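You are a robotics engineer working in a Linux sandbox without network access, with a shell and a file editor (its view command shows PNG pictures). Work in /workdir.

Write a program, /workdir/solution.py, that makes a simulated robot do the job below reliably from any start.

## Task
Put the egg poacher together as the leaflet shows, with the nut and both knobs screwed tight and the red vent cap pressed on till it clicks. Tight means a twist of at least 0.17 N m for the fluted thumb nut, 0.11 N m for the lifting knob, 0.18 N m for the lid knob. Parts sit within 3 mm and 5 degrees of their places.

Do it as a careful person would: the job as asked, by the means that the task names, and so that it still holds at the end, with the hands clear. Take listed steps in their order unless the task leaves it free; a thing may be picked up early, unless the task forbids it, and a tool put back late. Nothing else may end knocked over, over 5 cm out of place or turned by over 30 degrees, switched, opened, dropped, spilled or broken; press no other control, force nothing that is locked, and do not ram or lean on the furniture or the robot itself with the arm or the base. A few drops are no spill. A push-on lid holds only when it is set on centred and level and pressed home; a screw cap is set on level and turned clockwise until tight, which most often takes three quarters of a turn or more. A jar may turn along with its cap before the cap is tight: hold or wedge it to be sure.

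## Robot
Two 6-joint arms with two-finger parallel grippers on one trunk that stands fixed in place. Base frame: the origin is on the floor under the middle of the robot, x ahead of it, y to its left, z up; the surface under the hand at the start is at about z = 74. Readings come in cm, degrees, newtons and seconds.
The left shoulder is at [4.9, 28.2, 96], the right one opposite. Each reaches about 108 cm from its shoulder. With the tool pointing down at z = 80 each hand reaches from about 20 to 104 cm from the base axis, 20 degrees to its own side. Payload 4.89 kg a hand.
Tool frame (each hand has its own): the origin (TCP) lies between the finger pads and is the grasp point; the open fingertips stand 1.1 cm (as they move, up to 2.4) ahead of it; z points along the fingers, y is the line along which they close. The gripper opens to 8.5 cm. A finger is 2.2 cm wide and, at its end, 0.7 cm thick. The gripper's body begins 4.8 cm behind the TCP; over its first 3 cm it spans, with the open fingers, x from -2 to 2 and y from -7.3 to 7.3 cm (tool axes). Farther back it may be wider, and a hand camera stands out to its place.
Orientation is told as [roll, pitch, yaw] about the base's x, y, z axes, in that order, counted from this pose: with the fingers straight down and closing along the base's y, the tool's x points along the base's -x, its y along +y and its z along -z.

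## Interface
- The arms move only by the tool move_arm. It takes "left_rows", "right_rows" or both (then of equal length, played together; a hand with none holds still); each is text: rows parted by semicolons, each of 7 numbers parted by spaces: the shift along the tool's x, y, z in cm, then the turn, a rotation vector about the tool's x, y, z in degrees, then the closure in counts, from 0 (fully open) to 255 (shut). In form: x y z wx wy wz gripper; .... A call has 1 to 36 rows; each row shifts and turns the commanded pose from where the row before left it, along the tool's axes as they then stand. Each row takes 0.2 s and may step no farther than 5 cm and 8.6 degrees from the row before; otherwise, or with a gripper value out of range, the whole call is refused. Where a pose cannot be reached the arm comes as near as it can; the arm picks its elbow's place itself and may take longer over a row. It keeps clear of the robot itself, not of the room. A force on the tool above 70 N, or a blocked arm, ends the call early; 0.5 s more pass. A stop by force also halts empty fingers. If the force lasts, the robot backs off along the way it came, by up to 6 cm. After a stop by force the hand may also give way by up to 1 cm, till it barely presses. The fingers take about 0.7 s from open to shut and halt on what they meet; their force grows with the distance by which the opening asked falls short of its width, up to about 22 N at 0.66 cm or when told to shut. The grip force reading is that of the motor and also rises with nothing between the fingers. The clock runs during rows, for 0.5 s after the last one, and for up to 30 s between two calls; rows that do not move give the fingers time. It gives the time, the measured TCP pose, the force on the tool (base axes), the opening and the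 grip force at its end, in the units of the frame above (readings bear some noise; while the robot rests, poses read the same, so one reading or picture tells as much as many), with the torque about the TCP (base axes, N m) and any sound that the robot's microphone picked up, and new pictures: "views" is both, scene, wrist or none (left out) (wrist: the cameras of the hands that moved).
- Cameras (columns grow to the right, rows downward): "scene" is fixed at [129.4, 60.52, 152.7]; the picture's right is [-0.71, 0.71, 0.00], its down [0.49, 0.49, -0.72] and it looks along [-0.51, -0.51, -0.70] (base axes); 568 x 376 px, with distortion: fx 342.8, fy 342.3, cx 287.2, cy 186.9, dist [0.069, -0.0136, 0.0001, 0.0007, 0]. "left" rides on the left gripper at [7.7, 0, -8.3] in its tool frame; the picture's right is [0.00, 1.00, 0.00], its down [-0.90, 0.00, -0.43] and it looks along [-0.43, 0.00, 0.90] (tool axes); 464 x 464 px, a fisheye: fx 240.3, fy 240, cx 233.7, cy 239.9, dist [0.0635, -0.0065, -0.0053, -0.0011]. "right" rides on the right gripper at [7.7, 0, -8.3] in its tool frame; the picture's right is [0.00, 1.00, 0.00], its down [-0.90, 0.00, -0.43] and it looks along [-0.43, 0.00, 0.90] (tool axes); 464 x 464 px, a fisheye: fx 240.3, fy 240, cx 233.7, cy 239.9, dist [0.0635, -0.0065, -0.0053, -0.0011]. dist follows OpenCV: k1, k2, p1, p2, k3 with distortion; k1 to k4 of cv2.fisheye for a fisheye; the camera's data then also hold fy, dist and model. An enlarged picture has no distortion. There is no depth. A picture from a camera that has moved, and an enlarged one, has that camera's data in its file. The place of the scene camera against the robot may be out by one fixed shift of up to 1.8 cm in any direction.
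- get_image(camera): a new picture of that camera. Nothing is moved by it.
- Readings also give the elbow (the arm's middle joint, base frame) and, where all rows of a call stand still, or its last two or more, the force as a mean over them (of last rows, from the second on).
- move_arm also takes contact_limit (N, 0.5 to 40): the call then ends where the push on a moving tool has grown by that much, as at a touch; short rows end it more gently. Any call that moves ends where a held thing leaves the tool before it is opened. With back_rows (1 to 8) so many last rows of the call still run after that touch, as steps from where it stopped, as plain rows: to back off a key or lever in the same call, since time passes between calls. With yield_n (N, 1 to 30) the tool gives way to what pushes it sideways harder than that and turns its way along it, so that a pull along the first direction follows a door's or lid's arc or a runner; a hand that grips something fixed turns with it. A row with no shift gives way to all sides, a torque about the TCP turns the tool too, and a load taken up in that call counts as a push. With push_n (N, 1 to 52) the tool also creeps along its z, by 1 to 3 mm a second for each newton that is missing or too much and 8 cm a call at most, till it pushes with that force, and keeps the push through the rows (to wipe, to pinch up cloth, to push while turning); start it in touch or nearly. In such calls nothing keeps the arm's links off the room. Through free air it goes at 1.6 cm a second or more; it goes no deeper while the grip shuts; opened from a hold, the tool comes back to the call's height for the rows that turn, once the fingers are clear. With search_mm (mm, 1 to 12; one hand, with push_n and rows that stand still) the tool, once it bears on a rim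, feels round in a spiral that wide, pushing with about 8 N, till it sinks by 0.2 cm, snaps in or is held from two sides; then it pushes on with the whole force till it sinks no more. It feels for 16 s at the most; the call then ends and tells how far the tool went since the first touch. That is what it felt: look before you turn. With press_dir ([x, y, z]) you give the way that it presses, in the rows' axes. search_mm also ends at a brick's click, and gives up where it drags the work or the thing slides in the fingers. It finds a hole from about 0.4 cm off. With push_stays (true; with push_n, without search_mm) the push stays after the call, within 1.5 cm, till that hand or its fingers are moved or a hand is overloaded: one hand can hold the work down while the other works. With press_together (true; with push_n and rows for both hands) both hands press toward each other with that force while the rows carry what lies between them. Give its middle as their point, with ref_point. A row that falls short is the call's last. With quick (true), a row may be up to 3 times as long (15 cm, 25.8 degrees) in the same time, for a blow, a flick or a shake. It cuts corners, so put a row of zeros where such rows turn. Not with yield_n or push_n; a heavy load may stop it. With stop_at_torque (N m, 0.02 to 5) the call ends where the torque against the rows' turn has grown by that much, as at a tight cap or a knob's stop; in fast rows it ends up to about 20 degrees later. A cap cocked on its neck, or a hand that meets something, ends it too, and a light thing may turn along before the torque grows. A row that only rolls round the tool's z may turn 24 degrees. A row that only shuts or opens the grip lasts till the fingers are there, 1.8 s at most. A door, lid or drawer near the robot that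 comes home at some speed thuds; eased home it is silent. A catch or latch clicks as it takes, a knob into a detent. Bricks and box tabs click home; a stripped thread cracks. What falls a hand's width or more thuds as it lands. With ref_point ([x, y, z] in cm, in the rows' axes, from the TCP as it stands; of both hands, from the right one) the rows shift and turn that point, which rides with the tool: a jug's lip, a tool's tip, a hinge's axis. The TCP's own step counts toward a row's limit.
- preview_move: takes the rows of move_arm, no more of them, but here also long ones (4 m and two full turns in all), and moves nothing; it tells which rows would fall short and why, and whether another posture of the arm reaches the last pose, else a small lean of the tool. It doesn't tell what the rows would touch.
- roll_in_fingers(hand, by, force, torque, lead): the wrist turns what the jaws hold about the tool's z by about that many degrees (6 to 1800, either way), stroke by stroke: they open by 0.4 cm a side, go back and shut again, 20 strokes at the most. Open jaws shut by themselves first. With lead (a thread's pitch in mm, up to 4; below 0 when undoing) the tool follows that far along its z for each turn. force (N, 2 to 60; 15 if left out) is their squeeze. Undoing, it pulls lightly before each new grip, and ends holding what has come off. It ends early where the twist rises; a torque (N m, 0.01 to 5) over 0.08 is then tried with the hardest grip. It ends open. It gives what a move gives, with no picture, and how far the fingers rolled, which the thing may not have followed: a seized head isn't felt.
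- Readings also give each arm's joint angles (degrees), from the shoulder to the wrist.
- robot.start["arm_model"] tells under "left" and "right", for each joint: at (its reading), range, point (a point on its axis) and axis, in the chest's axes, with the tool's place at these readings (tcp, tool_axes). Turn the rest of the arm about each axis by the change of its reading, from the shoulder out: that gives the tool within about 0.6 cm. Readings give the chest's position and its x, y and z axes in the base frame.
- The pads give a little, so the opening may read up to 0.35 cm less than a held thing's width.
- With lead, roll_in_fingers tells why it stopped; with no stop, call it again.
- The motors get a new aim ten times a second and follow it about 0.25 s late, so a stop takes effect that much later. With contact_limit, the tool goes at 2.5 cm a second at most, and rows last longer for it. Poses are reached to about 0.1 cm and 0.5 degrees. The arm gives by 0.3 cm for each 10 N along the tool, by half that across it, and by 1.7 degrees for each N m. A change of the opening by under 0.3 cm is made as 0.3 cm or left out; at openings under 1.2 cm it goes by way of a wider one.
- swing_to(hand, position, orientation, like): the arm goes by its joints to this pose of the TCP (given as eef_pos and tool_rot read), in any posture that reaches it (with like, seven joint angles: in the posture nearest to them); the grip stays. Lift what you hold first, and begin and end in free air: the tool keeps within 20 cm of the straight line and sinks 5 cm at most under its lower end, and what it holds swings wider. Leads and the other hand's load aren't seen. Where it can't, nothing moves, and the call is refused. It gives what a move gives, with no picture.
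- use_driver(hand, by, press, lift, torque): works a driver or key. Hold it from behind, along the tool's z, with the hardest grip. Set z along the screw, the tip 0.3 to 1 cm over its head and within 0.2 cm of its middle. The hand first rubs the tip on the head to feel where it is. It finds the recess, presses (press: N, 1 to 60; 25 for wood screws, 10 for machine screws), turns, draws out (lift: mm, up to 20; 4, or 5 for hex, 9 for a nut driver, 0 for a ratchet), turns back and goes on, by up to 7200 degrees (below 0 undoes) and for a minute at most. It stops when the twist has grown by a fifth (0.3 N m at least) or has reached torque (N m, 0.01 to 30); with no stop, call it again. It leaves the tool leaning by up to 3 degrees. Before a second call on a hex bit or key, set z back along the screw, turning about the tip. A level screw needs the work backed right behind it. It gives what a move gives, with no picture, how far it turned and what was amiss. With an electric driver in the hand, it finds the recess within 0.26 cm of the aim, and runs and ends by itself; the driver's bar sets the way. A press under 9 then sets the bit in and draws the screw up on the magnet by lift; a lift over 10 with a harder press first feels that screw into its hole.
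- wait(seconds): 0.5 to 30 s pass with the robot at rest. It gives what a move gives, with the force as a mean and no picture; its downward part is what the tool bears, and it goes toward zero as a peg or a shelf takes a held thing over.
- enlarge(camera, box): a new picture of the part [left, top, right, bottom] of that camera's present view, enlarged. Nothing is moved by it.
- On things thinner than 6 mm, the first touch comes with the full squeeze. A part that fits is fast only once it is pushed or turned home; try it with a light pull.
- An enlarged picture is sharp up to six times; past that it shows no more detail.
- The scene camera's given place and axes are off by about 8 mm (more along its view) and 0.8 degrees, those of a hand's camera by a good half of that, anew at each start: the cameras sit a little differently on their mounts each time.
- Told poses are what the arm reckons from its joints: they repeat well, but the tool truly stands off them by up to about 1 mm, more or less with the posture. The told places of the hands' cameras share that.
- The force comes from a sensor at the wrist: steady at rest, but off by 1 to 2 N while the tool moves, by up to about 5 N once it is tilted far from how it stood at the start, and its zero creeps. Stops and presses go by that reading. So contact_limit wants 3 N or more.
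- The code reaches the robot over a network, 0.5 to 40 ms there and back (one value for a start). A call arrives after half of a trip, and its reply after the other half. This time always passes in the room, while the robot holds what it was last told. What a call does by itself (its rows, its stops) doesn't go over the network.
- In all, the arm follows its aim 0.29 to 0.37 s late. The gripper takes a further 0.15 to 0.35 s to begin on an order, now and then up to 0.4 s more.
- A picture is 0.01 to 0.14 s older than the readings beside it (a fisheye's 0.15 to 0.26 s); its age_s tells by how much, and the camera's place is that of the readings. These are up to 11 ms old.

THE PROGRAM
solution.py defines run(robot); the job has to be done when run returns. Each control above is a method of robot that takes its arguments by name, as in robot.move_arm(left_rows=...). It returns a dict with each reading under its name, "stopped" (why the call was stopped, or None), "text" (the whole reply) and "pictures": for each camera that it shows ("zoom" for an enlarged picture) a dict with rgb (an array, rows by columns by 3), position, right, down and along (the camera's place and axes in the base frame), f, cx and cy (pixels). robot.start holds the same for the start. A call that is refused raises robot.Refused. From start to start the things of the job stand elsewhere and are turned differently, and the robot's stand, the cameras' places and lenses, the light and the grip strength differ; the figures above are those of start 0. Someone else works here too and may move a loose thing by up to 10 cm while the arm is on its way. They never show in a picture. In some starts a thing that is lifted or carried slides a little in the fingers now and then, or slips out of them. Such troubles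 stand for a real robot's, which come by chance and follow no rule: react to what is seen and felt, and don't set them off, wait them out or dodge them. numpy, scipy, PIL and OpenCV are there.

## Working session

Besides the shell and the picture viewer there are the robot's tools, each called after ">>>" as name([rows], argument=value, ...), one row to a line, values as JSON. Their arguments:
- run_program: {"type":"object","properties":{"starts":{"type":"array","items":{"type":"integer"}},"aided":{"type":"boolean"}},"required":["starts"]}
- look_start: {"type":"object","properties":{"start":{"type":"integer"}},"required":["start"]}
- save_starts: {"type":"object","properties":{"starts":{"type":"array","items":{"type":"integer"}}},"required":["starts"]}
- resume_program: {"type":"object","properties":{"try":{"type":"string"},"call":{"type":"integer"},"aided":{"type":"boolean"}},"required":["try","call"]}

Start 0 reads:
t: 0.0
left_eef_pos: [64.29, 23.69, 103.84]
left_tool_rot: [0.0, 0.0, -0.1]
left_contact_force: [0.0, 0.0, 0.0]
left_wrist_torque: [0.0, 0.0, 0.0]
left_opening: 8.52
left_grip_force: 0.0
left_joint angles: [4.7, 15.6, 0.0, 87.5, 103.1, 90.0, 4.7]
left_elbow: [17.29, 40.39, 136.91]
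right_eef_pos: [67.57, -36.48, 102.5]
right_tool_rot: [-0.2, 0.0, 0.0]
right_contact_force: [0.0, 0.0, 0.0]
right_wrist_torque: [0.0, 0.0, 0.0]
right_opening: 8.52
right_grip_force: 0.0
right_joint angles: [-7.3, 17.0, 0.0, 87.7, 104.7, 90.2, -7.3]
right_elbow: [18.4, -42.91, 136.61]
chest position: [0.0, 0.02, 96.01]
chest axes: [[1.0, -0.0002, 0.0], [0.0002, 1.0, 0.0], [0.0, 0.0, 1.0]]
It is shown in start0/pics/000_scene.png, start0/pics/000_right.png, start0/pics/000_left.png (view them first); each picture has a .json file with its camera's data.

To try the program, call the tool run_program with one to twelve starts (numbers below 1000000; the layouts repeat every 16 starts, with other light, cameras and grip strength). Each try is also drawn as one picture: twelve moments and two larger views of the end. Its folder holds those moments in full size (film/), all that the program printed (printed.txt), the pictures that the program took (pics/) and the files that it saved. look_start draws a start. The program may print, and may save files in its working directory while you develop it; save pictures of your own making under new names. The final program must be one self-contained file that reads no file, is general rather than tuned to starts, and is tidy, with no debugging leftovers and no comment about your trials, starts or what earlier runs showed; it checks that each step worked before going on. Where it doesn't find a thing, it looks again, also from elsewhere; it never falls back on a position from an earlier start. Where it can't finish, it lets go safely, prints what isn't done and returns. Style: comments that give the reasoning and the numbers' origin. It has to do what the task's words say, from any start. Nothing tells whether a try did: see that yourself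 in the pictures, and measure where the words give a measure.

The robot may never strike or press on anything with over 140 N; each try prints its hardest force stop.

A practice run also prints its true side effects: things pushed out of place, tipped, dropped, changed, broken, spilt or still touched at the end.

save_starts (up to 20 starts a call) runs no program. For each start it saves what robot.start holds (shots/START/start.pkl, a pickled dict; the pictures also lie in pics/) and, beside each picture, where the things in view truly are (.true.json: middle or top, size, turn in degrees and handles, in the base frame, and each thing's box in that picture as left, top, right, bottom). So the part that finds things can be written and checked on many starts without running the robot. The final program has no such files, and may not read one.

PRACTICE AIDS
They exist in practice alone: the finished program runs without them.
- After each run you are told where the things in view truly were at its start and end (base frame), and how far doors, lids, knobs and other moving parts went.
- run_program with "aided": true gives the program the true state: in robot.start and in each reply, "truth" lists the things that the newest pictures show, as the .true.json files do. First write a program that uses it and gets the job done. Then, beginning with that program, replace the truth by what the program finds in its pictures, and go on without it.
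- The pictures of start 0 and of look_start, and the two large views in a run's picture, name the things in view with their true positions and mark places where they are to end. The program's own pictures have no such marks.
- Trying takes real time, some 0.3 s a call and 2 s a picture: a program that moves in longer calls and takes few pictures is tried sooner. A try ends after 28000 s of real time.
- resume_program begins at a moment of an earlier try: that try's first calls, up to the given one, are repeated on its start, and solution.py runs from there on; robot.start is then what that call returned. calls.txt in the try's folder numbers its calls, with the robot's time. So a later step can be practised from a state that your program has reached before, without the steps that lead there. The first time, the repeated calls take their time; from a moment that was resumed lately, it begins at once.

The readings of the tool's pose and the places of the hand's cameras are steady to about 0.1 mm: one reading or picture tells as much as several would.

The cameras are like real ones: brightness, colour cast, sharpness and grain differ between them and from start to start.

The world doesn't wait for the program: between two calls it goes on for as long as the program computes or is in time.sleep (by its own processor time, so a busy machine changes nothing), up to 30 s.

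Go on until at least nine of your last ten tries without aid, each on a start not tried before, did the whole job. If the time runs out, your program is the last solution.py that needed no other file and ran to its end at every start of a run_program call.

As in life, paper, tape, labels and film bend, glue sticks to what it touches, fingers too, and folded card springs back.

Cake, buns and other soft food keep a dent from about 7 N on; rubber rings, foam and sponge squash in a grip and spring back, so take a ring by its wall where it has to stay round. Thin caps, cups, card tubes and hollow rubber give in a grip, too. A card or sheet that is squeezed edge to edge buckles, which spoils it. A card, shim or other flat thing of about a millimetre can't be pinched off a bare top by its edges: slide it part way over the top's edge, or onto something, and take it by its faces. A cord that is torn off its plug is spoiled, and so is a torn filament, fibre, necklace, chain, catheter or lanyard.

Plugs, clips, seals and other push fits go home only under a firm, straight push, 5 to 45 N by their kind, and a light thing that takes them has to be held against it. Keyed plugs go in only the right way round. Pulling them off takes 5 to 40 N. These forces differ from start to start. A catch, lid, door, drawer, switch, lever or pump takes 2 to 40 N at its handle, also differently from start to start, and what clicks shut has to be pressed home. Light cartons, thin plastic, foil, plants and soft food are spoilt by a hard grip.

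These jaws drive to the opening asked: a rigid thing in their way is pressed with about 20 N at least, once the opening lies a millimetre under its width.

```bash
cd /workdir; ls -laR . | head -50; cat start0/pics/*.json; nproc; free -g; python3 -c "import cv2, scipy, numpy; print(cv2.__version__, scipy.__version__, numpy.__version__)"
```

```text
.:
total 16
drwxr-xr-x  4 agent agent 4096 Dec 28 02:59 .
drwxr-xr-x 22 root  root  4096 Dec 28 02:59 ..
drwxr-xr-x  2 agent agent 4096 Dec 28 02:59 pics
drwxr-xr-x  3 agent agent 4096 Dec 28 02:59 start0

./pics:
total 8
drwxr-xr-x 2 agent agent 4096 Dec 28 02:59 .
drwxr-xr-x 4 agent agent 4096 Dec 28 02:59 ..

./start0:
total 12
drwxr-xr-x 3 agent agent 4096 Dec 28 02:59 .
drwxr-xr-x 4 agent agent 4096 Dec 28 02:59 ..
drwxr-xr-x 2 agent agent 4096 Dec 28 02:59 pics

./start0/pics:
total 1028
drwxr-xr-x 2 agent agent   4096 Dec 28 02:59 .
drwxr-xr-x 3 agent agent   4096 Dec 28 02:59 ..
-rw-r--r-- 1 agent agent    270 Jan  1  1970 000_left.json
-rw-r--r-- 1 agent agent 333837 Jan  1  1970 000_left.png
-rw-r--r-- 1 agent agent    272 Jan  1  1970 000_right.json
-rw-r--r-- 1 agent agent 344064 Jan  1  1970 000_right.png
-rw-r--r-- 1 agent agent    271 Jan  1  1970 000_scene.json
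-rw-r--r-- 1 agent agent 350760 Jan  1  1970 000_scene.png
{"position": [56.58, 23.68, 112.14], "right": [0.0019, 1.0, -0.0], "down": [0.9029, -0.0017, 0.4299], "along": [0.4299, -0.0008, -0.9029], "f": 240.3, "cx": 233.7, "cy": 239.9, "fy": 240.0, "dist": [0.0635, -0.0065, -0.0053, -0.0011], "model": "fisheye", "age_s": 0.186}{"position": [59.89, -36.47, 110.77], "right": [0.0005, 1.0, -0.0031], "down": [0.9027, 0.0008, 0.4302], "along": [0.4302, -0.003, -0.9027], "f": 240.3, "cx": 233.7, "cy": 239.9, "fy": 240.0, "dist": [0.0635, -0.0065, -0.0053, -0.0011], "model": "fisheye", "age_s": 0.197}{"position": [129.4, 60.52, 152.7], "right": [-0.709, 0.7052, 0.0], "down": [0.4914, 0.4941, -0.7172], "along": [-0.5057, -0.5085, -0.6969], "f": 342.8, "cx": 287.2, "cy": 186.9, "fy": 342.3, "dist": [0.069, -0.0136, 0.0001, 0.0007, 0], "model": "radial", "age_s": 0.093}2
               total        used        free      shared  buff/cache   available
Mem:               3           0           3           0           0           3
Swap:              0           0           0
4.12.0 1.16.1 2.3.5
```

View /workdir/start0/pics/000_scene.png

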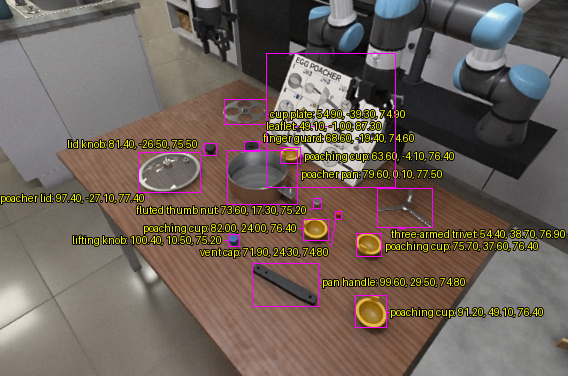

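View /workdir/start0/pics/000_right.png

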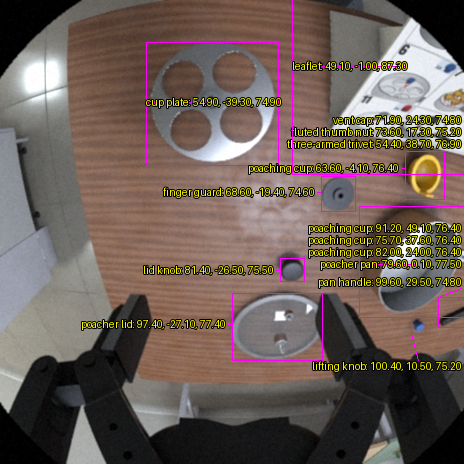

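View /workdir/start0/pics/000_left.png

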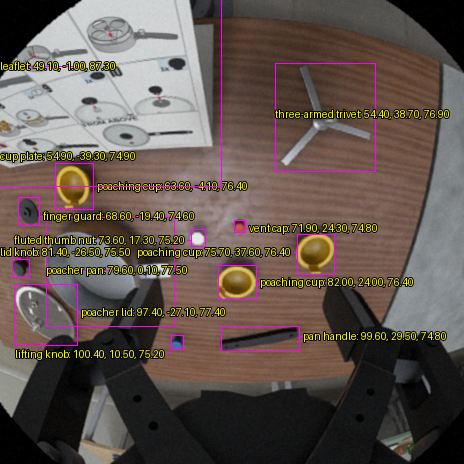

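>>> save_starts(starts=[0,1,2,3,4,5,6,7,8,9,10,11,12,13,14,15])

```text
shots/0: start.pkl, pics/000_scene.true.json, pics/000_right.true.json, pics/000_left.true.json
shots/1: start.pkl, pics/000_scene.true.json, pics/000_right.true.json, pics/000_left.true.json
shots/2: start.pkl, pics/000_scene.true.json, pics/000_right.true.json, pics/000_left.true.json
shots/3: start.pkl, pics/000_scene.true.json, pics/000_right.true.json, pics/000_left.true.json
shots/4: start.pkl, pics/000_scene.true.json, pics/000_right.true.json, pics/000_left.true.json
shots/5: start.pkl, pics/000_scene.true.json, pics/000_right.true.json, pics/000_left.true.json
shots/6: start.pkl, pics/000_scene.true.json, pics/000_right.true.json, pics/000_left.true.json
shots/7: start.pkl, pics/000_scene.true.json, pics/000_right.true.json, pics/000_left.true.json
shots/8: start.pkl, pics/000_scene.true.json, pics/000_right.true.json, pics/000_left.true.json
shots/9: start.pkl, pics/000_scene.true.json, pics/000_right.true.json, pics/000_left.true.json
shots/10: start.pkl, pics/000_scene.true.json, pics/000_right.true.json, pics/000_left.true.json
shots/11: start.pkl, pics/000_scene.true.json, pics/000_right.true.json, pics/000_left.true.json
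shots/12: start.pkl, pics/000_scene.true.json, pics/000_right.true.json, pics/000_left.true.json
shots/13: start.pkl, pics/000_scene.true.json, pics/000_right.true.json, pics/000_left.true.json
shots/14: start.pkl, pics/000_scene.true.json, pics/000_right.true.json, pics/000_left.true.json
shots/15: start.pkl, pics/000_scene.true.json, pics/000_right.true.json, pics/000_left.true.json
```

```bash
cd /workdir; cat > solution.py <<'E'
import numpy as np
def run(robot):
    s=robot.start
    for k,v in s.items():
        if k!='pictures': print(k, repr(v)[:3000])
    for k,p in s['pictures'].items():
        print(k,{a:(b if a!='rgb' else b.shape) for a,b in p.items()})
    print([m for m in dir(robot) if not m.startswith('_')])
    r=robot.enlarge(camera='scene',box=[260,45,400,190])
    print(r['text']); print({a:(b if a!='rgb' else b.shape) for a,b in r['pictures']['zoom'].items()})
    r=robot.enlarge(camera='scene',box=[270,50,340,120])
    r=robot.enlarge(camera='scene',box=[130,130,310,220])
    r=robot.enlarge(camera='left',box=[0,0,220,160])
    print(r['text']); print({a:(b if a!='rgb' else b.shape) for a,b in r['pictures']['zoom'].items()})
E
```

```text
(no output)
```

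>>> run_program(starts=[0], aided=true)

```text
start 0: the program ran to its end; ended at 0 s after 4 calls; force stops 0; side effects: none; picture: runs/002_start0/film.png
truly, at the start (base frame, cm): poacher pan middle [79.6, 0.1, 77.5], turned 95.0 degrees; pan handle middle [99.6, 29.5, 74.8], turned 104.0 degrees; three-armed trivet middle [54.4, 38.7, 76.9], turned -8.0 degrees; cup plate middle [54.9, -39.3, 74.9], turned -82.0 degrees; poaching cup middle [63.6, -4.1, 76.4], turned -2.0 degrees; poaching cup middle [82.0, 24.0, 76.4], turned -59.0 degrees; poaching cup middle [75.7, 37.6, 76.4], turned 1.0 degrees; poaching cup middle [91.2, 49.1, 76.4], turned -158.0 degrees; poacher lid middle [97.4, -27.1, 77.4], turned -101.0 degrees; finger guard middle [68.6, -19.4, 74.6], turned -118.0 degrees; fluted thumb nut middle [73.6, 17.3, 75.2], turned 156.0 degrees; lifting knob middle [100.4, 10.5, 75.2], turned -27.0 degrees; lid knob middle [81.4, -26.5, 75.5], turned -168.0 degrees; vent cap middle [71.9, 24.3, 74.8], turned 58.0 degrees; leaflet middle [49.1, -1.0, 87.3], turned 90.0 degrees
truly, at the end (base frame, cm): poacher pan middle [79.6, 0.1, 77.5], turned 95.0 degrees; pan handle middle [99.6, 29.5, 74.8], turned 104.0 degrees; three-armed trivet middle [54.4, 38.7, 76.9], turned -8.0 degrees; cup plate middle [54.9, -39.3, 74.9], turned -82.0 degrees; poaching cup middle [63.6, -4.1, 76.4], turned -2.0 degrees; poaching cup middle [82.0, 24.0, 76.4], turned -59.0 degrees; poaching cup middle [75.7, 37.6, 76.4], turned 1.0 degrees; poaching cup middle [91.2, 49.1, 76.4], turned -158.0 degrees; poacher lid middle [97.4, -27.1, 77.4], turned -101.0 degrees; finger guard middle [68.6, -19.4, 74.6], turned -118.0 degrees; fluted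 thumb nut middle [73.6, 17.3, 75.2], turned 156.0 degrees; lifting knob middle [100.4, 10.5, 75.2], turned -27.0 degrees; lid knob middle [81.4, -26.5, 75.5], turned -168.0 degrees; vent cap middle [71.9, 24.3, 74.8], turned 58.0 degrees; leaflet middle [49.1, -1.0, 87.3], turned 90.0 degrees
8, 23.71, 7.85], 'tool_axes': [[-1.0, 0.0015, -0.0002], [0.0015, 1.0, -0.0003], [0.0002, -0.0003, -1.0]]}, 'right': {'at': [-7.31, 17.03, 0.0, 87.67, 104.74, 90.19, -7.31], 'range': [[-170.0, 170.0], [-95.0, 112.0], [0.0, 0.0], [2.0, 164.0], [-66.0, 273.0], [-170.0, 170.0], [-175.0, 175.0]], 'point': [[6.0, -42.0, 0.0], [7.76, -28.31, 0.0], [7.76, -28.31, 0.0], [18.44, -42.89, 40.64], [56.05, -47.71, 30.69], [57.66, -35.11, 30.69], [67.58, -36.42, 20.7]], 'axis': [[0.0, 0.0, 1.0], [0.1272, 0.9919, 0.0], [0.0, 0.0, 0.0], [0.1272, 0.9919, 0.0], [-0.1272, -0.9919, 0.0], [-0.9919, 0.1272, -0.0007], [0.0003, -0.0034, -1.0]], 'slides': [False, False, False, False, False, False, False], 'tcp': [67.59, -36.47, 6.49], 'tool_axes': [[-1.0, 0.0, -0.0003], [0.0, 1.0, -0.0034], [0.0003, -0.0034, -1.0]]}}
scene {'position': array([129.4 ,  60.52, 152.7 ]), 'right': array([-0.709 ,  0.7052,  0.    ]), 'down': array([ 0.4914,  0.4941, -0.7172]), 'along': array([-0.5057, -0.5085, -0.6969]), 'f': 342.8, 'cx': 287.2, 'cy': 186.9, 'fy': 342.3, 'dist': array([ 0.069 , -0.0136,  0.0001,  0.0007,  0.    ]), 'model': 'radial', 'age_s': 0.093, 'rgb': (376, 568, 3)}
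right {'position': array([ 59.89, -36.47, 110.77]), 'right': array([ 5.0e-04,  1.0e+00, -3.1e-03]), 'down': array([9.027e-01, 8.000e-04, 4.302e-01]), 'along': array([ 0.4302, -0.003 , -0.9027]), 'f': 240.3, 'cx': 233.7, 'cy': 239.9, 'fy': 240.0, 'dist': array([ 0.0635, -0.0065, -0.0053, -0.0011]), 'model': 'fisheye', 'age_s': 0.197, 'rgb': (464, 464, 3)}
left {'position': array([ 56.58,  23.68, 112.14]), 'right': array([ 0.0019,  1.    , -0.    ]), 'down': array([ 0.9029, -0.0017,  0.4299]), 'along': array([ 4.299e-01, -8.000e-04, -9.029e-01]), 'f': 240.3, 'cx': 233.7, 'cy': 239.9, 'fy': 240.0, 'dist': array([ 0.0635, -0.0065, -0.0053, -0.0011]), 'model': 'fisheye', 'age_s': 0.186, 'rgb': (464, 464, 3)}
['Refused', 'start']
2.62 times; it has an f, cx and cy of its own
{'position': array([129.4 ,  60.52, 152.7 ]), 'right': array([-0.709 ,  0.7052,  0.    ]), 'down': array([ 0.4914,  0.4941, -0.7172]), 'along': array([-0.5057, -0.5085, -0.6969]), 'f': 899.0, 'cx': 172.8, 'cy': 368.4, 'age_s': 0.077, 'rgb': (377, 568, 3)}
0.93 times; it has an f, cx and cy of its own
{'position': array([ 56.56,  23.7 , 112.14]), 'right': array([ 1.6e-03,  1.0e+00, -4.0e-04]), 'down': array([ 0.903 , -0.0013,  0.4298]), 'along': array([ 0.4298, -0.001 , -0.903 ]), 'f': 222.5, 'cx': 476.8, 'cy': 476.8, 'age_s': 0.189, 'rgb': (464, 464, 3)}
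```

```bash
cd /workdir; ls -R runs | head -50; cat runs/002_start0/printed.txt | cut -c1-3500; cat runs/002_start0/calls.txt; cat shots/0/pics/000_scene.true.json; ls shots/0/pics
```

```text
runs:
002_start0

runs/002_start0:
calls.txt
film
film.png
pics
printed.txt
solution.py

runs/002_start0/film:
00_0s.png
01_0s.png
02_0s.png
03_0s.png
04_0s.png
05_0s.png
06_0s.png
07_0s.png
08_0s.png
09_0s.png
10_0s.png
11_0s.png

runs/002_start0/pics:
000_left.json
000_left.png
000_right.json
000_right.png
000_scene.json
000_scene.png
001_zoom.json
001_zoom.png
002_zoom.json
002_zoom.png
003_zoom.json
003_zoom.png
004_zoom.json
004_zoom.png
stopped None
text 't: 0.0\nleft_eef_pos: [64.29, 23.69, 103.84]\nleft_tool_rot: [0.0, 0.0, -0.1]\nleft_contact_force: [0.0, 0.0, 0.0]\nleft_wrist_torque: [0.0, 0.0, 0.0]\nleft_opening: 8.52\nleft_grip_force: 0.0\nleft_joint angles: [4.7, 15.6, 0.0, 87.5, 103.1, 90.0, 4.7]\nleft_elbow: [17.29, 40.39, 136.91]\nright_eef_pos: [67.57, -36.48, 102.5]\nright_tool_rot: [-0.2, 0.0, 0.0]\nright_contact_force: [0.0, 0.0, 0.0]\nright_wrist_torque: [0.0, 0.0, 0.0]\nright_opening: 8.52\nright_grip_force: 0.0\nright_joint angles: [-7.3, 17.0, 0.0, 87.7, 104.7, 90.2, -7.3]\nright_elbow: [18.4, -42.91, 136.61]\nchest position: [0.0, 0.02, 96.01]\nchest axes: [[1.0, -0.0002, 0.0], [0.0002, 1.0, 0.0], [0.0, 0.0, 1.0]]'
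t 0.0
left_eef_pos [64.29, 23.69, 103.84]
left_tool_rot [0.0, 0.0, -0.1]
left_contact_force [0.0, 0.0, 0.0]
left_wrist_torque [0.0, 0.0, 0.0]
left_opening 8.52
left_grip_force 0.0
left_joint angles [4.7, 15.6, 0.0, 87.5, 103.1, 90.0, 4.7]
left_elbow [17.29, 40.39, 136.91]
right_eef_pos [67.57, -36.48, 102.5]
right_tool_rot [-0.2, 0.0, 0.0]
right_contact_force [0.0, 0.0, 0.0]
right_wrist_torque [0.0, 0.0, 0.0]
right_opening 8.52
right_grip_force 0.0
right_joint angles [-7.3, 17.0, 0.0, 87.7, 104.7, 90.2, -7.3]
right_elbow [18.4, -42.91, 136.61]
chest position [0.0, 0.02, 96.01]
chest axes [[1.0, -0.0002, 0.0], [0.0002, 1.0, 0.0], [0.0, 0.0, 1.0]]
truth [{'name': 'poacher pan', 'centre': [79.6, 0.1, 77.5], 'size': [24.8, 19.2, 7.0], 'yaw': 95.0, 'tilt': 0, 'foot_top_z': [74.0, 81.0]}, {'name': 'pan handle', 'centre': [99.6, 29.5, 74.8], 'size': [17.8, 2.8, 1.6], 'yaw': 104.0, 'tilt': 0, 'foot_top_z': [74.0, 75.6]}, {'name': 'three-armed trivet', 'centre': [54.4, 38.7, 76.9], 'size': [16.2, 14.0, 5.8], 'yaw': -8.0, 'tilt': 0, 'foot_top_z': [74.0, 79.8]}, {'name': 'cup plate', 'centre': [54.9, -39.3, 74.9], 'size': [17.7, 17.7, 1.8], 'yaw': -82.0, 'tilt': 0, 'foot_top_z': [74.0, 75.8]}, {'name': 'poaching cup', 'centre': [63.6, -4.1, 76.4], 'size': [6.8, 6.8, 4.8], 'yaw': -2.0, 'tilt': 0, 'foot_top_z': [74.0, 78.8]}, {'name': 'poaching cup', 'centre': [82.0, 24.0, 76.4], 'size': [6.8, 6.8, 4.8], 'yaw': -59.0, 'tilt': 0, 'foot_top_z': [74.0, 78.8]}, {'name': 'poaching cup', 'centre': [75.7, 37.6, 76.4], 'size': [6.8, 6.8, 4.8], 'yaw': 1.0, 'tilt': 0, 'foot_top_z': [74.0, 78.8]}, {'name': 'poaching cup', 'centre': [91.2, 49.1, 76.4], 'size': [6.8, 6.8, 4.8], 'yaw': -158.0, 'tilt': 0, 'foot_top_z': [74.0, 78.8]}, {'name': 'poacher lid', 'centre': [97.4, -27.1, 77.4], 'size': [19.6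, 19.6, 6.9], 'yaw': -101.0, 'tilt': 0, 'foot_top_z': [74.0, 80.9]}, {'name': 'finger guard', 'centre': [68.6, -19.4, 74.6], 'size': [5.6, 5.6, 1.2], 'yaw': -118.0, 'tilt': 0, 'foot_top_z': [74.0, 75.2]}, {'name': 'fluted thumb nut', 'centre': [73.6, 17.3, 75.2], 'size': [2.5, 2.5, 2.5], 'yaw': 156.0, 'tilt': 0, 'foot_top_z': [74.0, 76.5]}, {'name': 'lifting knob', 'centre': [100.4, 10.5, 75.2], 'size': [2.6, 2.6, 2.5], 'yaw': -27.0, 'tilt': 0, 'foot_top_z': [74.0, 76.5]}, {'name': 'lid knob', 'centre': [81.4, -26.5, 75.5], 'size': [4.0, 4.0, 3.0], 'yaw': -168.0, 'tilt': 0, 'foot_top_z': [74.0, 77.0]}, {'name': 'vent cap', 'centre': [71.9, 24.3, 74.8], 'size': [1.8, 1.8, 1.7], 'yaw': 58.0, 'tilt': 0, 'foot_top_z': [74.0, 75.7]}, {'name': 'leaflet', 'centre': [49.1, -1.0, 87.3], 'size': [42.0, 19.3, 26.5], 'yaw': 90.0, 'tilt': 0, 'foot_top_z': [74.0, 100.5]}]
arm_model {'left': {'at': [4.74, 15.57, 0.0, 87.54, 103.12, 89.98, 4.66], 'range': [[-170.0, 170.0], [-95.0, 112.0], [0.0, 0.0], [2.0, 164.0], [-66.0, 273.0], [-170.0, 170.0], [-175.0, 175.0]], 'point': [[6.0, 42.0, 0.0], [4.86, 28.25, 0.0], [4.86, 28.25, 0.0], [17.31, 40.36, 40.94], [55.36, 37.2, 32.05], [54.31, 24.55, 32.05], [64.28, 23.72, 22.05]], 'axis': [[0.0, 0.0, -1.0], [0.0826, 0.9966, 0.0], [0.0, 0.0, 0.0], [0.0826, 0.9966, 0.0], [-0.0826, -0.9966, 0.0], [0.9966, -0.0826, 0.0003], [-0.0002, 0.0003, 1.0]], 'slides': [False, False, False, False, False, False, False], 'tcp': [64.28, 23.71, 7.85], 'tool_axes': [[-1.0, 0.0015, -0.0002], [0.0015, 1.0, -0.0003], [0.0002, -0.0003, -1.0]]}, 'right': {'at': [-7.31, 17.03, 0.0, 87.67, 104.74, 90.19, -7.31], 'range': [[-170.0, 170.0], [-95.0, 112.0], [0.0, 0.0], [2.0, 164.0], [-66.0, 273.0], [-170.0, 170.0], [-175.0, 175.0]], 'point': [[6.0, -42.0, 0.0], [7.76, -28.31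, 0.0], [7.76, -28.31, 0.0], [18.44, -42.89, 40.64], [56.05, -47.71, 30.69], [57.66, -35.11, 30.69], [67.58, -36.42, 20.7]], 'axis': [[0.0, 0.0, 1.0], [0.1272, 0.9919, 0.0], [0.0, 0.0, 0.0], [0.1272, 0.9919, 0.0], [-0.1272, -0.9919, 0.0], [-0.9919, 0.1272, -0.0007], [0.0003, -0.0034, -1.0]], 'slides': [False, False, False, False, False, False, False], 'tcp': [67.59, -36.47, 6.49], 'tool_axes': [[-1.0, 0.0, -0.0003], [0.0, 1.0, -0.0034], [0.0003, -0.0034, -1.0]]}}
scene {'position': array([129.4 ,  60.52, 152.7 ]), 'right': array([-0.709 ,  0.7052,  0.    ]), 'down': array([ 0.4914,  0.4941, -0.7172]), 'along': array([-0.5057, -0.5085, -0.6969]), 'f': 342.8, 'cx': 287.2, 'cy': 186.9, 'fy': 342.3, 'dist': array([ 0.069 , -0.0136,  0.0001,  0.0007,  0.    ]), 'model': 'radial', 'age_s': 0.093, 'rgb': (376, 568, 3)}
right {'position': array([ 59.89, -36.47, 110.77]), 'right': array([ 5.0e-04,  1.0e+00, -3.1e-03]), 'down': array([9.027e-01, 8.000e-04, 4.302e-01]), 'along': array([ 0.4302, -0.003 , -0.9027]), 'f': 240.3, 'cx': 233.7, 'cy': 239.9, 'fy': 240.0, 'dist': array([ 0.0635, -0.0065, -0.0053, -0.0011]), 'model': 'fisheye', 'age_s': 0.197, 'rgb': (464, 464, 3)}
left {'position': array([ 56.58,  23.68, 112.14]), 'right': array([ 0.0019,  1.    , -0.    ]), 'down': array([ 0.9029, -0.0017,  0.4299]), 'along': array([ 4.299e-01, -8.000e-04, -9.029e-01]), 'f': 240.3, 'cx': 233.7, 'cy': 239.9, 'fy': 240.0, 'dist': array([ 0.0635, -0.0065, -0.0053, -0.0011]), 'model': 'fisheye', 'age_s': 0.186, 'rgb': (464, 464, 3)}
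['Refused', 'start']
2.62 times; it has an f, cx and cy of its own
{'position': array([129.4 ,  60.52, 152.7 ]), 'right': array([-0.709 ,  0.7052,  0.    ]), 'down': array([ 0.4914,  0.4941, -0.7172]), 'along': array([-0.5057, -0.5085, -0.6969]), 'f': 899.0, 'cx': 172.8, 'cy': 368.4, 'age_s': 0.077, 'rgb': (377, 568, 3)}
0.93 times; it has an f, cx and cy of its own
{'position': array([ 56.56,  23.7 , 112.14]), 'right': array([ 1.6e-03,  1.0e+00, -4.0e-04]), 'down': array([ 0.903 , -0.0013,  0.4298]), 'along': array([ 0.4298, -0.001 , -0.903 ]), 'f': 222.5, 'cx': 476.8, 'cy': 476.8, 'age_s': 0.189, 'rgb': (464, 464, 3)}
1 0.1 s enlarge
2 0.1 s enlarge
3 0.1 s enlarge
4 0.2 s enlarge
{"time_s": 0.0, "things": [{"name": "poacher pan", "centre": [79.6, 0.1, 77.5], "size": [24.8, 19.2, 7.0], "yaw": 95.0, "tilt": 0, "foot_top_z": [74.0, 81.0], "box": [227, 150, 297, 204]}, {"name": "pan handle", "centre": [99.6, 29.5, 74.8], "size": [17.8, 2.8, 1.6], "yaw": 104.0, "tilt": 0, "foot_top_z": [74.0, 75.6], "box": [252, 263, 318, 306]}, {"name": "three-armed trivet", "centre": [54.4, 38.7, 76.9], "size": [16.2, 14.0, 5.8], "yaw": -8.0, "tilt": 0, "foot_top_z": [74.0, 79.8], "box": [377, 188, 432, 227]}, {"name": "cup plate", "centre": [54.9, -39.3, 74.9], "size": [17.7, 17.7, 1.8], "yaw": -82.0, "tilt": 0, "foot_top_z": [74.0, 75.8], "box": [224, 99, 266, 124]}, {"name": "poaching cup", "centre": [63.6, -4.1, 76.4], "size": [6.8, 6.8, 4.8], "yaw": -2.0, "tilt": 0, "foot_top_z": [74.0, 78.8], "box": [280, 147, 300, 163]}, {"name": "poaching cup", "centre": [82.0, 24.0, 76.4], "size": [6.8, 6.8, 4.8], "yaw": -59.0, "tilt": 0, "foot_top_z": [74.0, 78.8], "box": [303, 219, 328, 240]}, {"name": "poaching cup", "centre": [75.7, 37.6, 76.4], "size": [6.8, 6.8, 4.8], "yaw": 1.0, "tilt": 0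, "foot_top_z": [74.0, 78.8], "box": [356, 233, 381, 256]}, {"name": "poaching cup", "centre": [91.2, 49.1, 76.4], "size": [6.8, 6.8, 4.8], "yaw": -158.0, "tilt": 0, "foot_top_z": [74.0, 78.8], "box": [355, 295, 386, 327]}, {"name": "poacher lid", "centre": [97.4, -27.1, 77.4], "size": [19.6, 19.6, 6.9], "yaw": -101.0, "tilt": 0, "foot_top_z": [74.0, 80.9], "box": [138, 152, 200, 192]}, {"name": "finger guard", "centre": [68.6, -19.4, 74.6], "size": [5.6, 5.6, 1.2], "yaw": -118.0, "tilt": 0, "foot_top_z": [74.0, 75.2], "box": [244, 141, 259, 151]}, {"name": "fluted thumb nut", "centre": [73.6, 17.3, 75.2], "size": [2.5, 2.5, 2.5], "yaw": 156.0, "tilt": 0, "foot_top_z": [74.0, 76.5], "box": [313, 198, 321, 208]}, {"name": "lifting knob", "centre": [100.4, 10.5, 75.2], "size": [2.6, 2.6, 2.5], "yaw": -27.0, "tilt": 0, "foot_top_z": [74.0, 76.5], "box": [228, 234, 239, 246]}, {"name": "lid knob", "centre": [81.4, -26.5, 75.5], "size": [4.0, 4.0, 3.0], "yaw": -168.0, "tilt": 0, "foot_top_z": [74.0, 77.0], "box": [204, 143, 216, 155]}, {"name": "vent cap", "centre": [71.9, 24.3, 74.8], "size": [1.8, 1.8, 1.7], "yaw": 58.0, "tilt": 0, "foot_top_z": [74.0, 75.7], "box": [335, 211, 341, 219]}, {"name": "leaflet", "centre": [49.1, -1.0, 87.3], "size": [42.0, 19.3, 26.5], "yaw": 90.0, "tilt": 0, "foot_top_z": [74.0, 100.5], "box": [266, 53, 395, 187]}]}000_left.json
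000_left.png
000_left.true.json
000_right.json
000_right.png
000_right.true.json
000_scene.json
000_scene.png
000_scene.true.json
```

View /workdir/runs/002_start0/film.png

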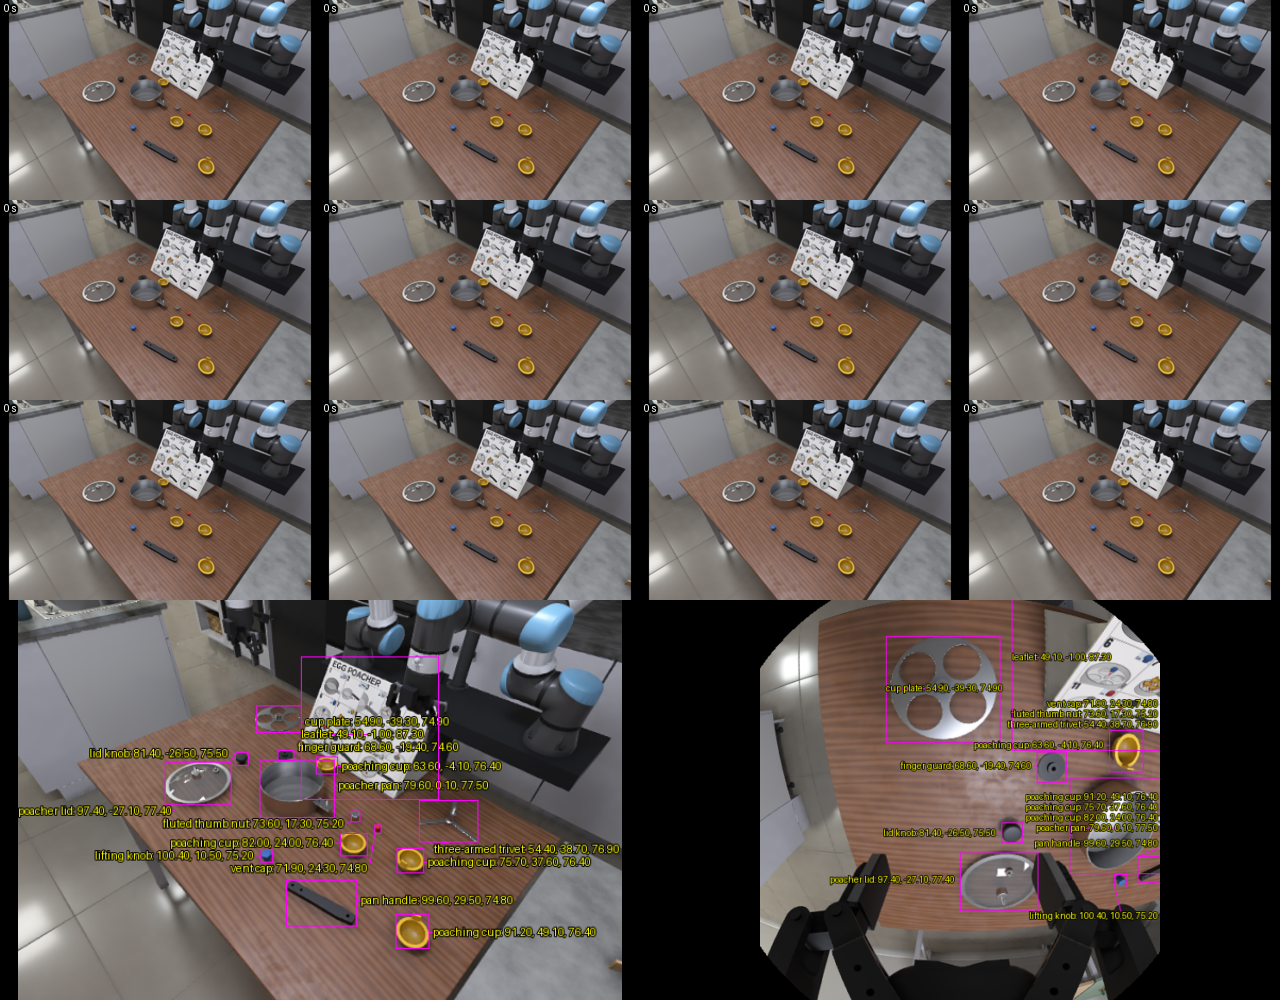

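View /workdir/runs/002_start0/pics/001_zoom.png

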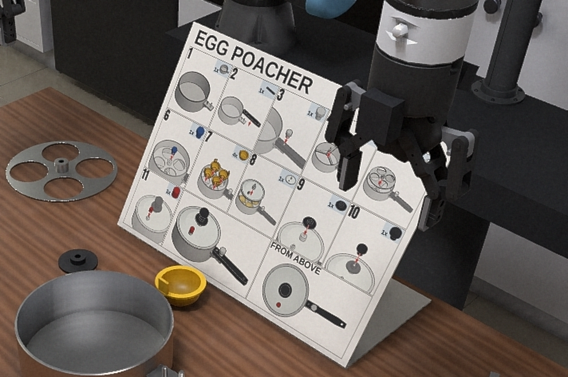

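View /workdir/runs/002_start0/pics/003_zoom.png

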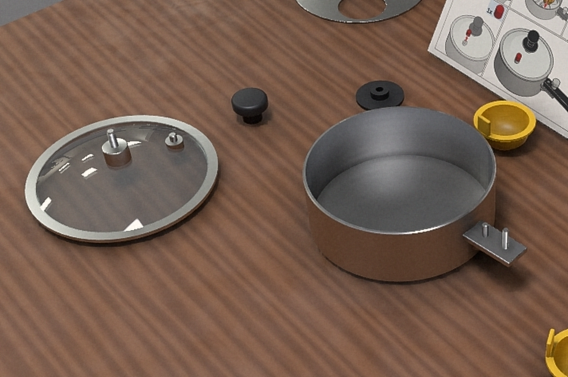

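```bash
cd /workdir; python3 - <<'E'
import json,pickle
for s in range(16):
    d=pickle.load(open(f'shots/{s}/start.pkl','rb'))
    T={}
    for c in ['scene','left','right']:
        for t in json.load(open(f'shots/{s}/pics/000_{c}.true.json'))['things']:
            T[(t['name'],tuple(t['centre']))]=t
    print(s, d['left_eef_pos'], d['right_eef_pos'], d['chest position'], 'cam',d['pictures']['scene']['position'], d['pictures']['scene']['rgb'].shape, d['pictures']['left']['rgb'].shape, d['pictures']['left']['f'],d['pictures']['left']['model'])
    print('   ', '; '.join(f"{t['name'].split()[-1] if 'knob' not in t['name'] else t['name'][:4]} {t['centre'][0]:.0f},{t['centre'][1]:.0f}@{t['yaw']:.0f}" for t in T.values()), len(T), set(t['foot_top_z'][0] for t in T.values()))
    if s<16: 
        sz={t['name']:tuple(t['size']) for t in T.values()}
        if s==0: sz0=sz
        else: print('   diff sizes', {k:v for k,v in sz.items() if v!=sz0.get(k)})
E
```

```text
0 [64.29, 23.69, 103.84] [67.57, -36.48, 102.5] [0.0, 0.02, 96.01] cam [129.4   60.52 152.7 ] (376, 568, 3) (464, 464, 3) 240.3 fisheye
    pan 80,0@95; handle 100,30@104; trivet 54,39@-8; plate 55,-39@-82; cup 64,-4@-2; cup 82,24@-59; cup 76,38@1; cup 91,49@-158; lid 97,-27@-101; guard 69,-19@-118; nut 74,17@156; lift 100,10@-27; lid  81,-26@-168; cap 72,24@58; leaflet 49,-1@90 15 {74.0}
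1 [64.25, 15.96, 101.94] [65.28, -28.18, 101.88] [-0.0, 0.02, 96.0] cam [116.79 -58.11 200.08] (376, 568, 3) (464, 464, 3) 240.3 fisheye
    pan 69,3@90; handle 82,28@-26; trivet 41,36@91; plate 53,-34@-77; cup 66,20@-180; cup 64,32@-81; cup 71,49@-65; cup 52,52@41; lid 83,-25@-49; guard 60,-16@89; nut 88,13@138; lift 82,40@-172; lid  71,-45@-76; cap 72,37@174; leaflet 40,2@92 15 {74.0}
   diff sizes {}
2 [55.79, 5.97, 104.7] [60.36, -47.11, 108.95] [-0.02, -0.02, 96.01] cam [113.76 -66.14 166.82] (376, 568, 3) (464, 464, 3) 240.3 fisheye
    pan 84,-7@90; handle 93,18@81; trivet 60,34@36; plate 60,-50@2; cup 72,4@169; cup 107,13@153; cup 80,24@-163; cup 86,46@56; lid 95,-38@-104; guard 72,-30@153; nut 80,12@-29; lift 69,16@-127; lid  78,-42@12; cap 97,-7@41; leaflet 55,-3@91 15 {74.0}
   diff sizes {}
3 [55.79, 5.7, 104.24] [55.77, -42.15, 106.48] [0.0, -0.01, 96.0] cam [124.85  72.49 159.8 ] (376, 568, 3) (464, 464, 3) 240.3 fisheye
    pan 74,-2@90; handle 75,22@-96; trivet 50,37@50; plate 49,-39@92; cup 61,9@149; cup 82,23@-179; cup 100,22@-179; cup 63,20@-166; lid 85,-31@-9; guard 66,-24@58; nut 81,16@-133; lift 87,7@140; lid  81,-49@111; cap 92,8@-4; leaflet 44,-1@90 15 {74.0}
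   diff sizes {}
4 [61.08, 23.62, 103.9] [65.3, -28.22, 103.9] [-0.01, 0.0, 95.99] cam [108.36 -58.19 153.52] (376, 568, 3) (464, 464, 3) 240.3 fisheye
    pan 69,8@90; handle 80,33@71; trivet 45,50@155; plate 43,-30@-124; cup 59,26@134; cup 69,26@92; cup 61,41@-98; cup 74,49@25; lid 72,-20@-30; guard 63,-10@63; nut 88,10@10; lift 67,54@76; lid  70,-38@-137; cap 88,0@-129; leaflet 41,7@90 15 {74.0}
   diff sizes {}
5 [68.12, 20.8, 100.77] [57.26, -34.32, 99.12] [-0.01, 0.0, 95.99] cam [140.9  131.71 189.43] (376, 568, 3) (464, 464, 3) 240.3 fisheye
    pan 79,3@90; handle 90,13@95; trivet 53,40@168; plate 53,-34@90; cup 66,18@168; cup 82,22@8; cup 80,50@-145; cup 100,29@51; lid 86,-26@-30; guard 64,-15@85; nut 101,44@-48; lift 84,34@-161; lid  78,-47@80; cap 65,4@-38; leaflet 49,4@90 15 {74.0}
   diff sizes {}
6 [66.91, 14.88, 99.71] [57.69, -41.38, 103.09] [0.0, -0.0, 95.98] cam [103.47  64.27 163.7 ] (376, 568, 3) (464, 464, 3) 240.3 fisheye
    pan 76,-7@94; handle 79,17@-77; trivet 60,43@-159; plate 55,-43@122; cup 62,4@160; cup 93,24@44; cup 64,19@-134; cup 90,46@178; lid 85,-33@1; guard 61,-13@92; nut 56,22@-32; lift 85,38@-179; lid  79,-50@25; cap 99,-6@-90; leaflet 46,-6@90 15 {74.0}
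   diff sizes {}
7 [57.56, 20.79, 107.37] [57.61, -23.02, 107.67] [-0.01, 0.0, 96.0] cam [134.44 114.08 165.92] (376, 568, 3) (464, 464, 3) 240.3 fisheye
    pan 84,13@90; handle 76,36@-166; trivet 62,54@-92; plate 64,-23@-42; cup 71,24@152; cup 100,17@155; cup 84,49@113; cup 109,30@145; lid 94,-17@-165; guard 69,4@15; nut 84,59@10; lift 107,48@41; lid  95,-34@152; cap 81,28@-109; leaflet 54,14@90 15 {74.0}
   diff sizes {}
8 [52.63, 19.15, 108.17] [56.43, -23.58, 105.23] [-0.02, -0.0, 96.01] cam [114.15 -27.55 172.42] (376, 568, 3) (464, 464, 3) 240.3 fisheye
    pan 56,18@87; handle 63,58@-4; trivet 39,56@-156; plate 40,-17@-113; cup 65,37@77; cup 64,48@130; cup 88,23@175; cup 72,69@103; lid 73,-9@-165; guard 49,-1@88; nut 77,41@-164; lift 49,36@-72; lid  62,-25@74; cap 75,12@149; leaflet 31,21@90 15 {74.0}
   diff sizes {}
9 [69.2, 39.53, 104.25] [51.28, -22.54, 107.56] [0.0, -0.0, 96.0] cam [140.   -57.58 149.2 ] (376, 568, 3) (464, 464, 3) 240.3 fisheye
    pan 84,13@90; handle 102,22@60; trivet 58,55@-28; plate 57,-21@-90; cup 70,26@165; cup 85,31@-93; cup 98,44@61; cup 76,63@126; lid 87,-16@-25; guard 69,4@-117; nut 80,41@-125; lift 98,56@124; lid  78,-37@-59; cap 101,7@-66; leaflet 54,14@90 15 {74.0}
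   diff sizes {}
10 [57.96, 23.59, 108.93] [51.05, -30.38, 108.21] [0.0, -0.0, 96.0] cam [126.29  89.72 143.98] (376, 568, 3) (464, 464, 3) 240.3 fisheye
    pan 75,2@86; handle 82,28@88; trivet 56,50@25; plate 58,-33@88; cup 62,11@165; cup 101,21@67; cup 47,33@-28; cup 63,32@92; lid 88,-25@167; guard 96,0@-89; nut 74,33@108; lift 92,19@132; lid  71,-34@93; cap 75,23@-15; leaflet 44,4@90 15 {74.0}
   diff sizes {}
11 [47.28, 3.98, 109.93] [48.18, -42.37, 106.84] [0.0, 0.0, 95.98] cam [108.3  56.5 160.2] (376, 568, 3) (464, 464, 3) 240.3 fisheye
    pan 79,-7@-5; handle 79,21@9; trivet 48,28@89; plate 48,-40@-14; cup 58,2@171; cup 60,13@-179; cup 87,12@173; cup 62,42@-96; lid 80,-34@-18; guard 61,-23@72; nut 72,8@-37; lift 66,33@-143; lid  74,-53@-146; cap 60,-15@-73; leaflet 41,-5@91 15 {74.0}
   diff sizes {}
12 [65.78, 18.47, 102.44] [64.68, -38.55, 108.72] [-0.01, 0.01, 96.02] cam [130.88 -63.88 208.91] (376, 568, 3) (464, 464, 3) 240.3 fisheye
    pan 74,-2@90; handle 89,17@-167; trivet 53,47@-12; plate 56,-48@61; cup 61,10@150; cup 52,29@105; cup 69,33@171; cup 79,48@42; lid 92,-29@-173; guard 70,-24@109; nut 71,16@142; lift 89,26@-25; lid  84,-46@-49; cap 95,-9@104; leaflet 44,-1@90 15 {74.0}
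   diff sizes {}
13 [64.14, 8.31, 101.67] [62.45, -41.54, 104.44] [0.0, 0.01, 96.02] cam [111.4  -57.03 162.  ] (376, 568, 3) (464, 464, 3) 240.3 fisheye
    pan 65,-1@86; handle 96,19@3; trivet 55,40@90; plate 44,-39@83; cup 82,7@-112; cup 63,21@-8; cup 75,20@-150; cup 64,54@15; lid 72,-30@-30; guard 59,-24@72; nut 81,34@-113; lift 74,32@-169; lid  70,-51@-177; cap 54,16@44; leaflet 41,-1@92 15 {74.0}
   diff sizes {}
14 [55.95, 3.31, 103.1] [49.21, -47.65, 104.1] [-0.0, -0.0, 96.0] cam [ 98.67 -59.   170.03] (376, 568, 3) (464, 464, 3) 240.3 fisheye
    pan 67,-5@91; handle 86,2@-77; trivet 38,32@4; plate 44,-44@-146; cup 52,6@169; cup 52,33@-105; cup 73,17@-88; cup 81,46@-70; lid 77,-39@-168; guard 50,-6@-161; nut 60,41@67; lift 61,24@26; lid  65,-58@-107; cap 56,16@-112; leaflet 34,-3@90 15 {74.0}
   diff sizes {}
15 [53.92, 15.35, 108.12] [61.87, -38.66, 104.87] [0.01, 0.0, 95.99] cam [117.52  48.57 172.12] (376, 568, 3) (464, 464, 3) 240.3 fisheye
    pan 79,-2@90; handle 97,-5@-102; trivet 53,41@-118; plate 53,-35@2; cup 67,8@164; cup 102,14@81; cup 79,30@118; cup 98,26@115; lid 93,-30@-170; guard 72,-27@128; nut 100,43@20; lift 73,38@-145; lid  70,-42@-144; cap 83,22@-8; leaflet 51,-1@90 15 {74.0}
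   diff sizes {}
```

```bash
mkdir -p /workdir/dev; cd /workdir; cat > dev/base0.py <<'E'
import numpy as np, cv2, pickle
from scipy.spatial.transform import Rotation as Rot
R0=np.diag([-1.,1.,-1.])
def rot_of(rpy): return Rot.from_euler('xyz',rpy,degrees=True).as_matrix()@R0
def rpy_of(R): return Rot.from_matrix(R@R0.T).as_euler('xyz',degrees=True)
def down(yaw,pitch=0,roll=0): return rot_of([roll,pitch,yaw])
CAM=np.array([7.7,0,-8.3]); ALONG=np.array([-0.43,0,0.903])
class Bot:
    def __init__(s,robot):
        s.r=robot; s.st=robot.start; s.grip={'left':0,'right':0}
    def pose(s,h): return np.array(s.st[h+'_eef_pos']),rot_of(s.st[h+'_tool_rot'])
    def call(s,name,**k):
        r=getattr(s.r,name)(**k)
        if 'left_eef_pos' in r or 'right_eef_pos' in r: s.st={**s.st,**r}
        return r
    def rows(s,h,p,R,step=4.,turn=8.,grip=None):
        p0,Ra=s.pose(h)
        if grip is not None: s.grip[h]=grip
        rv=Rot.from_matrix(Ra.T@R).as_rotvec(degrees=True)
        n=int(max(1,np.ceil(np.linalg.norm(p-p0)/step),np.ceil(np.linalg.norm(rv)/turn)))
        out=[];Rc=Ra
        for i in range(n):
            d=Rc.T@(p-p0)/n
            out.append(' '.join(f'{v:.4f}' for v in [*d,*(rv/n)])+f' {s.grip[h]}')
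            Rc=Rc@Rot.from_rotvec(rv/n,degrees=True).as_matrix()
        return out
    def go(s,h,p,R=None,step=4.,turn=8.,grip=None,**k):
        p=np.array(p,float)
        if R is None: R=s.pose(h)[1]
        rows=s.rows(h,p,R,step,turn,grip)
        for i in range(0,len(rows),36):
            r=s.call('move_arm',**{h+'_rows':';'.join(rows[i:i+36])},**k)
            if r['stopped']: break
        q,Q=s.pose(h)
        print(h,'go',np.round(p,2),np.round(rpy_of(R),1),'->',q,s.st[h+'_tool_rot'],'F',s.st[h+'_contact_force'],'T',s.st[h+'_wrist_torque'],'op',s.st[h+'_opening'],'j',s.st[h+'_joint angles'],r['stopped'],'t',s.st['t'])
        return r
    def look(s,h,target,yaw,dist,pitch=0):
        R=down(yaw,pitch)
        cam=np.array(target)-R@ALONG*dist
        return s.go(h,cam-R@CAM,R)
def project(pic,P):
    P=np.atleast_2d(P)-pic['position']
    x=P@pic['right'];y=P@pic['down'];z=P@pic['along']
    m=pic.get('model')
    if m=='fisheye':
        r=np.hypot(x,y)+1e-12;th=np.arctan2(r,z);k=pic['dist']
        td=th*(1+k[0]*th**2+k[1]*th**4+k[2]*th**6+k[3]*th**8)
        a,b=x/r*td,y/r*td
    else:
        a,b=x/z,y/z
        if m=='radial':
            k=pic['dist'];r2=a*a+b*b;g=1+k[0]*r2+k[1]*r2**2+k[4]*r2**3
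            a,b=a*g+2*k[2]*a*b+k[3]*(r2+2*a*a),b*g+k[2]*(r2+2*b*b)+2*k[3]*a*b
    return np.stack([pic['cx']+pic['f']*a,pic['cy']+pic.get('fy',pic['f'])*b],-1)
E
cat > dev/e1.py <<'E'
def run(robot):
    b=Bot(robot)
    b.go('left',[64,24,112])
    b.go('left',[70,10,112],down(-90))
    b.look('left',[50,-1,87],-179,38,pitch=-15)
    r=b.call('get_image',camera='left'); pic=r['pictures']['left']
    print(r['text'])
    for box in ([90,130,380,340],):
        b.call('enlarge',camera='left',box=box)
    for j in range(3):
        for i in range(4):
            x=95+i*65;y=130+j*60
            b.call('enlarge',camera='left',box=[x,y,x+85,y+85])
E
cat dev/base0.py dev/e1.py > solution.py
```

```text
(no output)
```

>>> run_program(starts=[0], aided=true)

```text
start 0: the program ran to its end; ended at 8 s after 17 calls; force stops 0; side effects: none; picture: runs/003_start0/film.png
truly, at the start (base frame, cm): poacher pan middle [79.6, 0.1, 77.5], turned 95.0 degrees; pan handle middle [99.6, 29.5, 74.8], turned 104.0 degrees; three-armed trivet middle [54.4, 38.7, 76.9], turned -8.0 degrees; cup plate middle [54.9, -39.3, 74.9], turned -82.0 degrees; poaching cup middle [63.6, -4.1, 76.4], turned -2.0 degrees; poaching cup middle [82.0, 24.0, 76.4], turned -59.0 degrees; poaching cup middle [75.7, 37.6, 76.4], turned 1.0 degrees; poaching cup middle [91.2, 49.1, 76.4], turned -158.0 degrees; poacher lid middle [97.4, -27.1, 77.4], turned -101.0 degrees; finger guard middle [68.6, -19.4, 74.6], turned -118.0 degrees; fluted thumb nut middle [73.6, 17.3, 75.2], turned 156.0 degrees; lifting knob middle [100.4, 10.5, 75.2], turned -27.0 degrees; lid knob middle [81.4, -26.5, 75.5], turned -168.0 degrees; vent cap middle [71.9, 24.3, 74.8], turned 58.0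 degrees; leaflet middle [49.1, -1.0, 87.3], turned 90.0 degrees
truly, at the end (base frame, cm): poacher pan middle [79.6, 0.1, 77.5], turned 95.0 degrees; pan handle middle [99.6, 29.5, 74.8], turned 104.0 degrees; three-armed trivet middle [54.4, 38.7, 76.9], turned -8.0 degrees; cup plate middle [54.9, -39.3, 74.9], turned -82.0 degrees; poaching cup middle [63.6, -4.1, 76.4], turned -2.0 degrees; poaching cup middle [82.0, 24.0, 76.4], turned -59.0 degrees; poaching cup middle [75.7, 37.6, 76.4], turned 1.0 degrees; poaching cup middle [91.2, 49.1, 76.4], turned -158.0 degrees; poacher lid middle [97.4, -27.1, 77.4], turned -101.0 degrees; finger guard middle [68.6, -19.4, 74.6], turned -118.0 degrees; fluted thumb nut middle [73.6, 17.3, 75.2], turned 156.0 degrees; lifting knob middle [100.4, 10.5, 75.2], turned -27.0 degrees; lid knob middle [81.4, -26.5, 75.5], turned -168.0 degrees; vent cap middle [71.9, 24.3, 74.8], turned 58.0 degrees; leaflet middle [49.1, -1.0, 87.3], turned 90.0 degrees
left go [ 64.  24. 112.] [ 0.   0.  -0.1] -> [ 63.94  24.03 112.02] [0.0, -0.1, -0.1] F [0.2, -0.4, -0.3] T [0.04, 0.05, -0.01] op 8.52 j [4.5, 13.5, 0.0, 78.1, 91.7, 90.0, 4.4] None t 1.3
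left go [ 70.  10. 112.] [  0.   0. -90.] -> [ 70.07  10.03 111.95] [-0.1, 0.2, -90.2] F [-0.1, 0.2, 0.2] T [-0.04, 0.0, 0.0] op 8.52 j [15.8, 30.1, 0.0, 54.8, 84.9, 90.2, -74.4] None t 4.4
left go [ 65.08  -0.74 109.89] [   0.  -15. -179.] -> [ 65.12  -0.82 110.  ] [0.2, -15.2, -178.6] F [-0.4, 0.5, 0.0] T [-0.09, -0.03, 0.05] op 8.52 j [23.2, 43.0, 0.0, 34.2, 63.4, 83.6, -156.2] None t 7.5
taken
```

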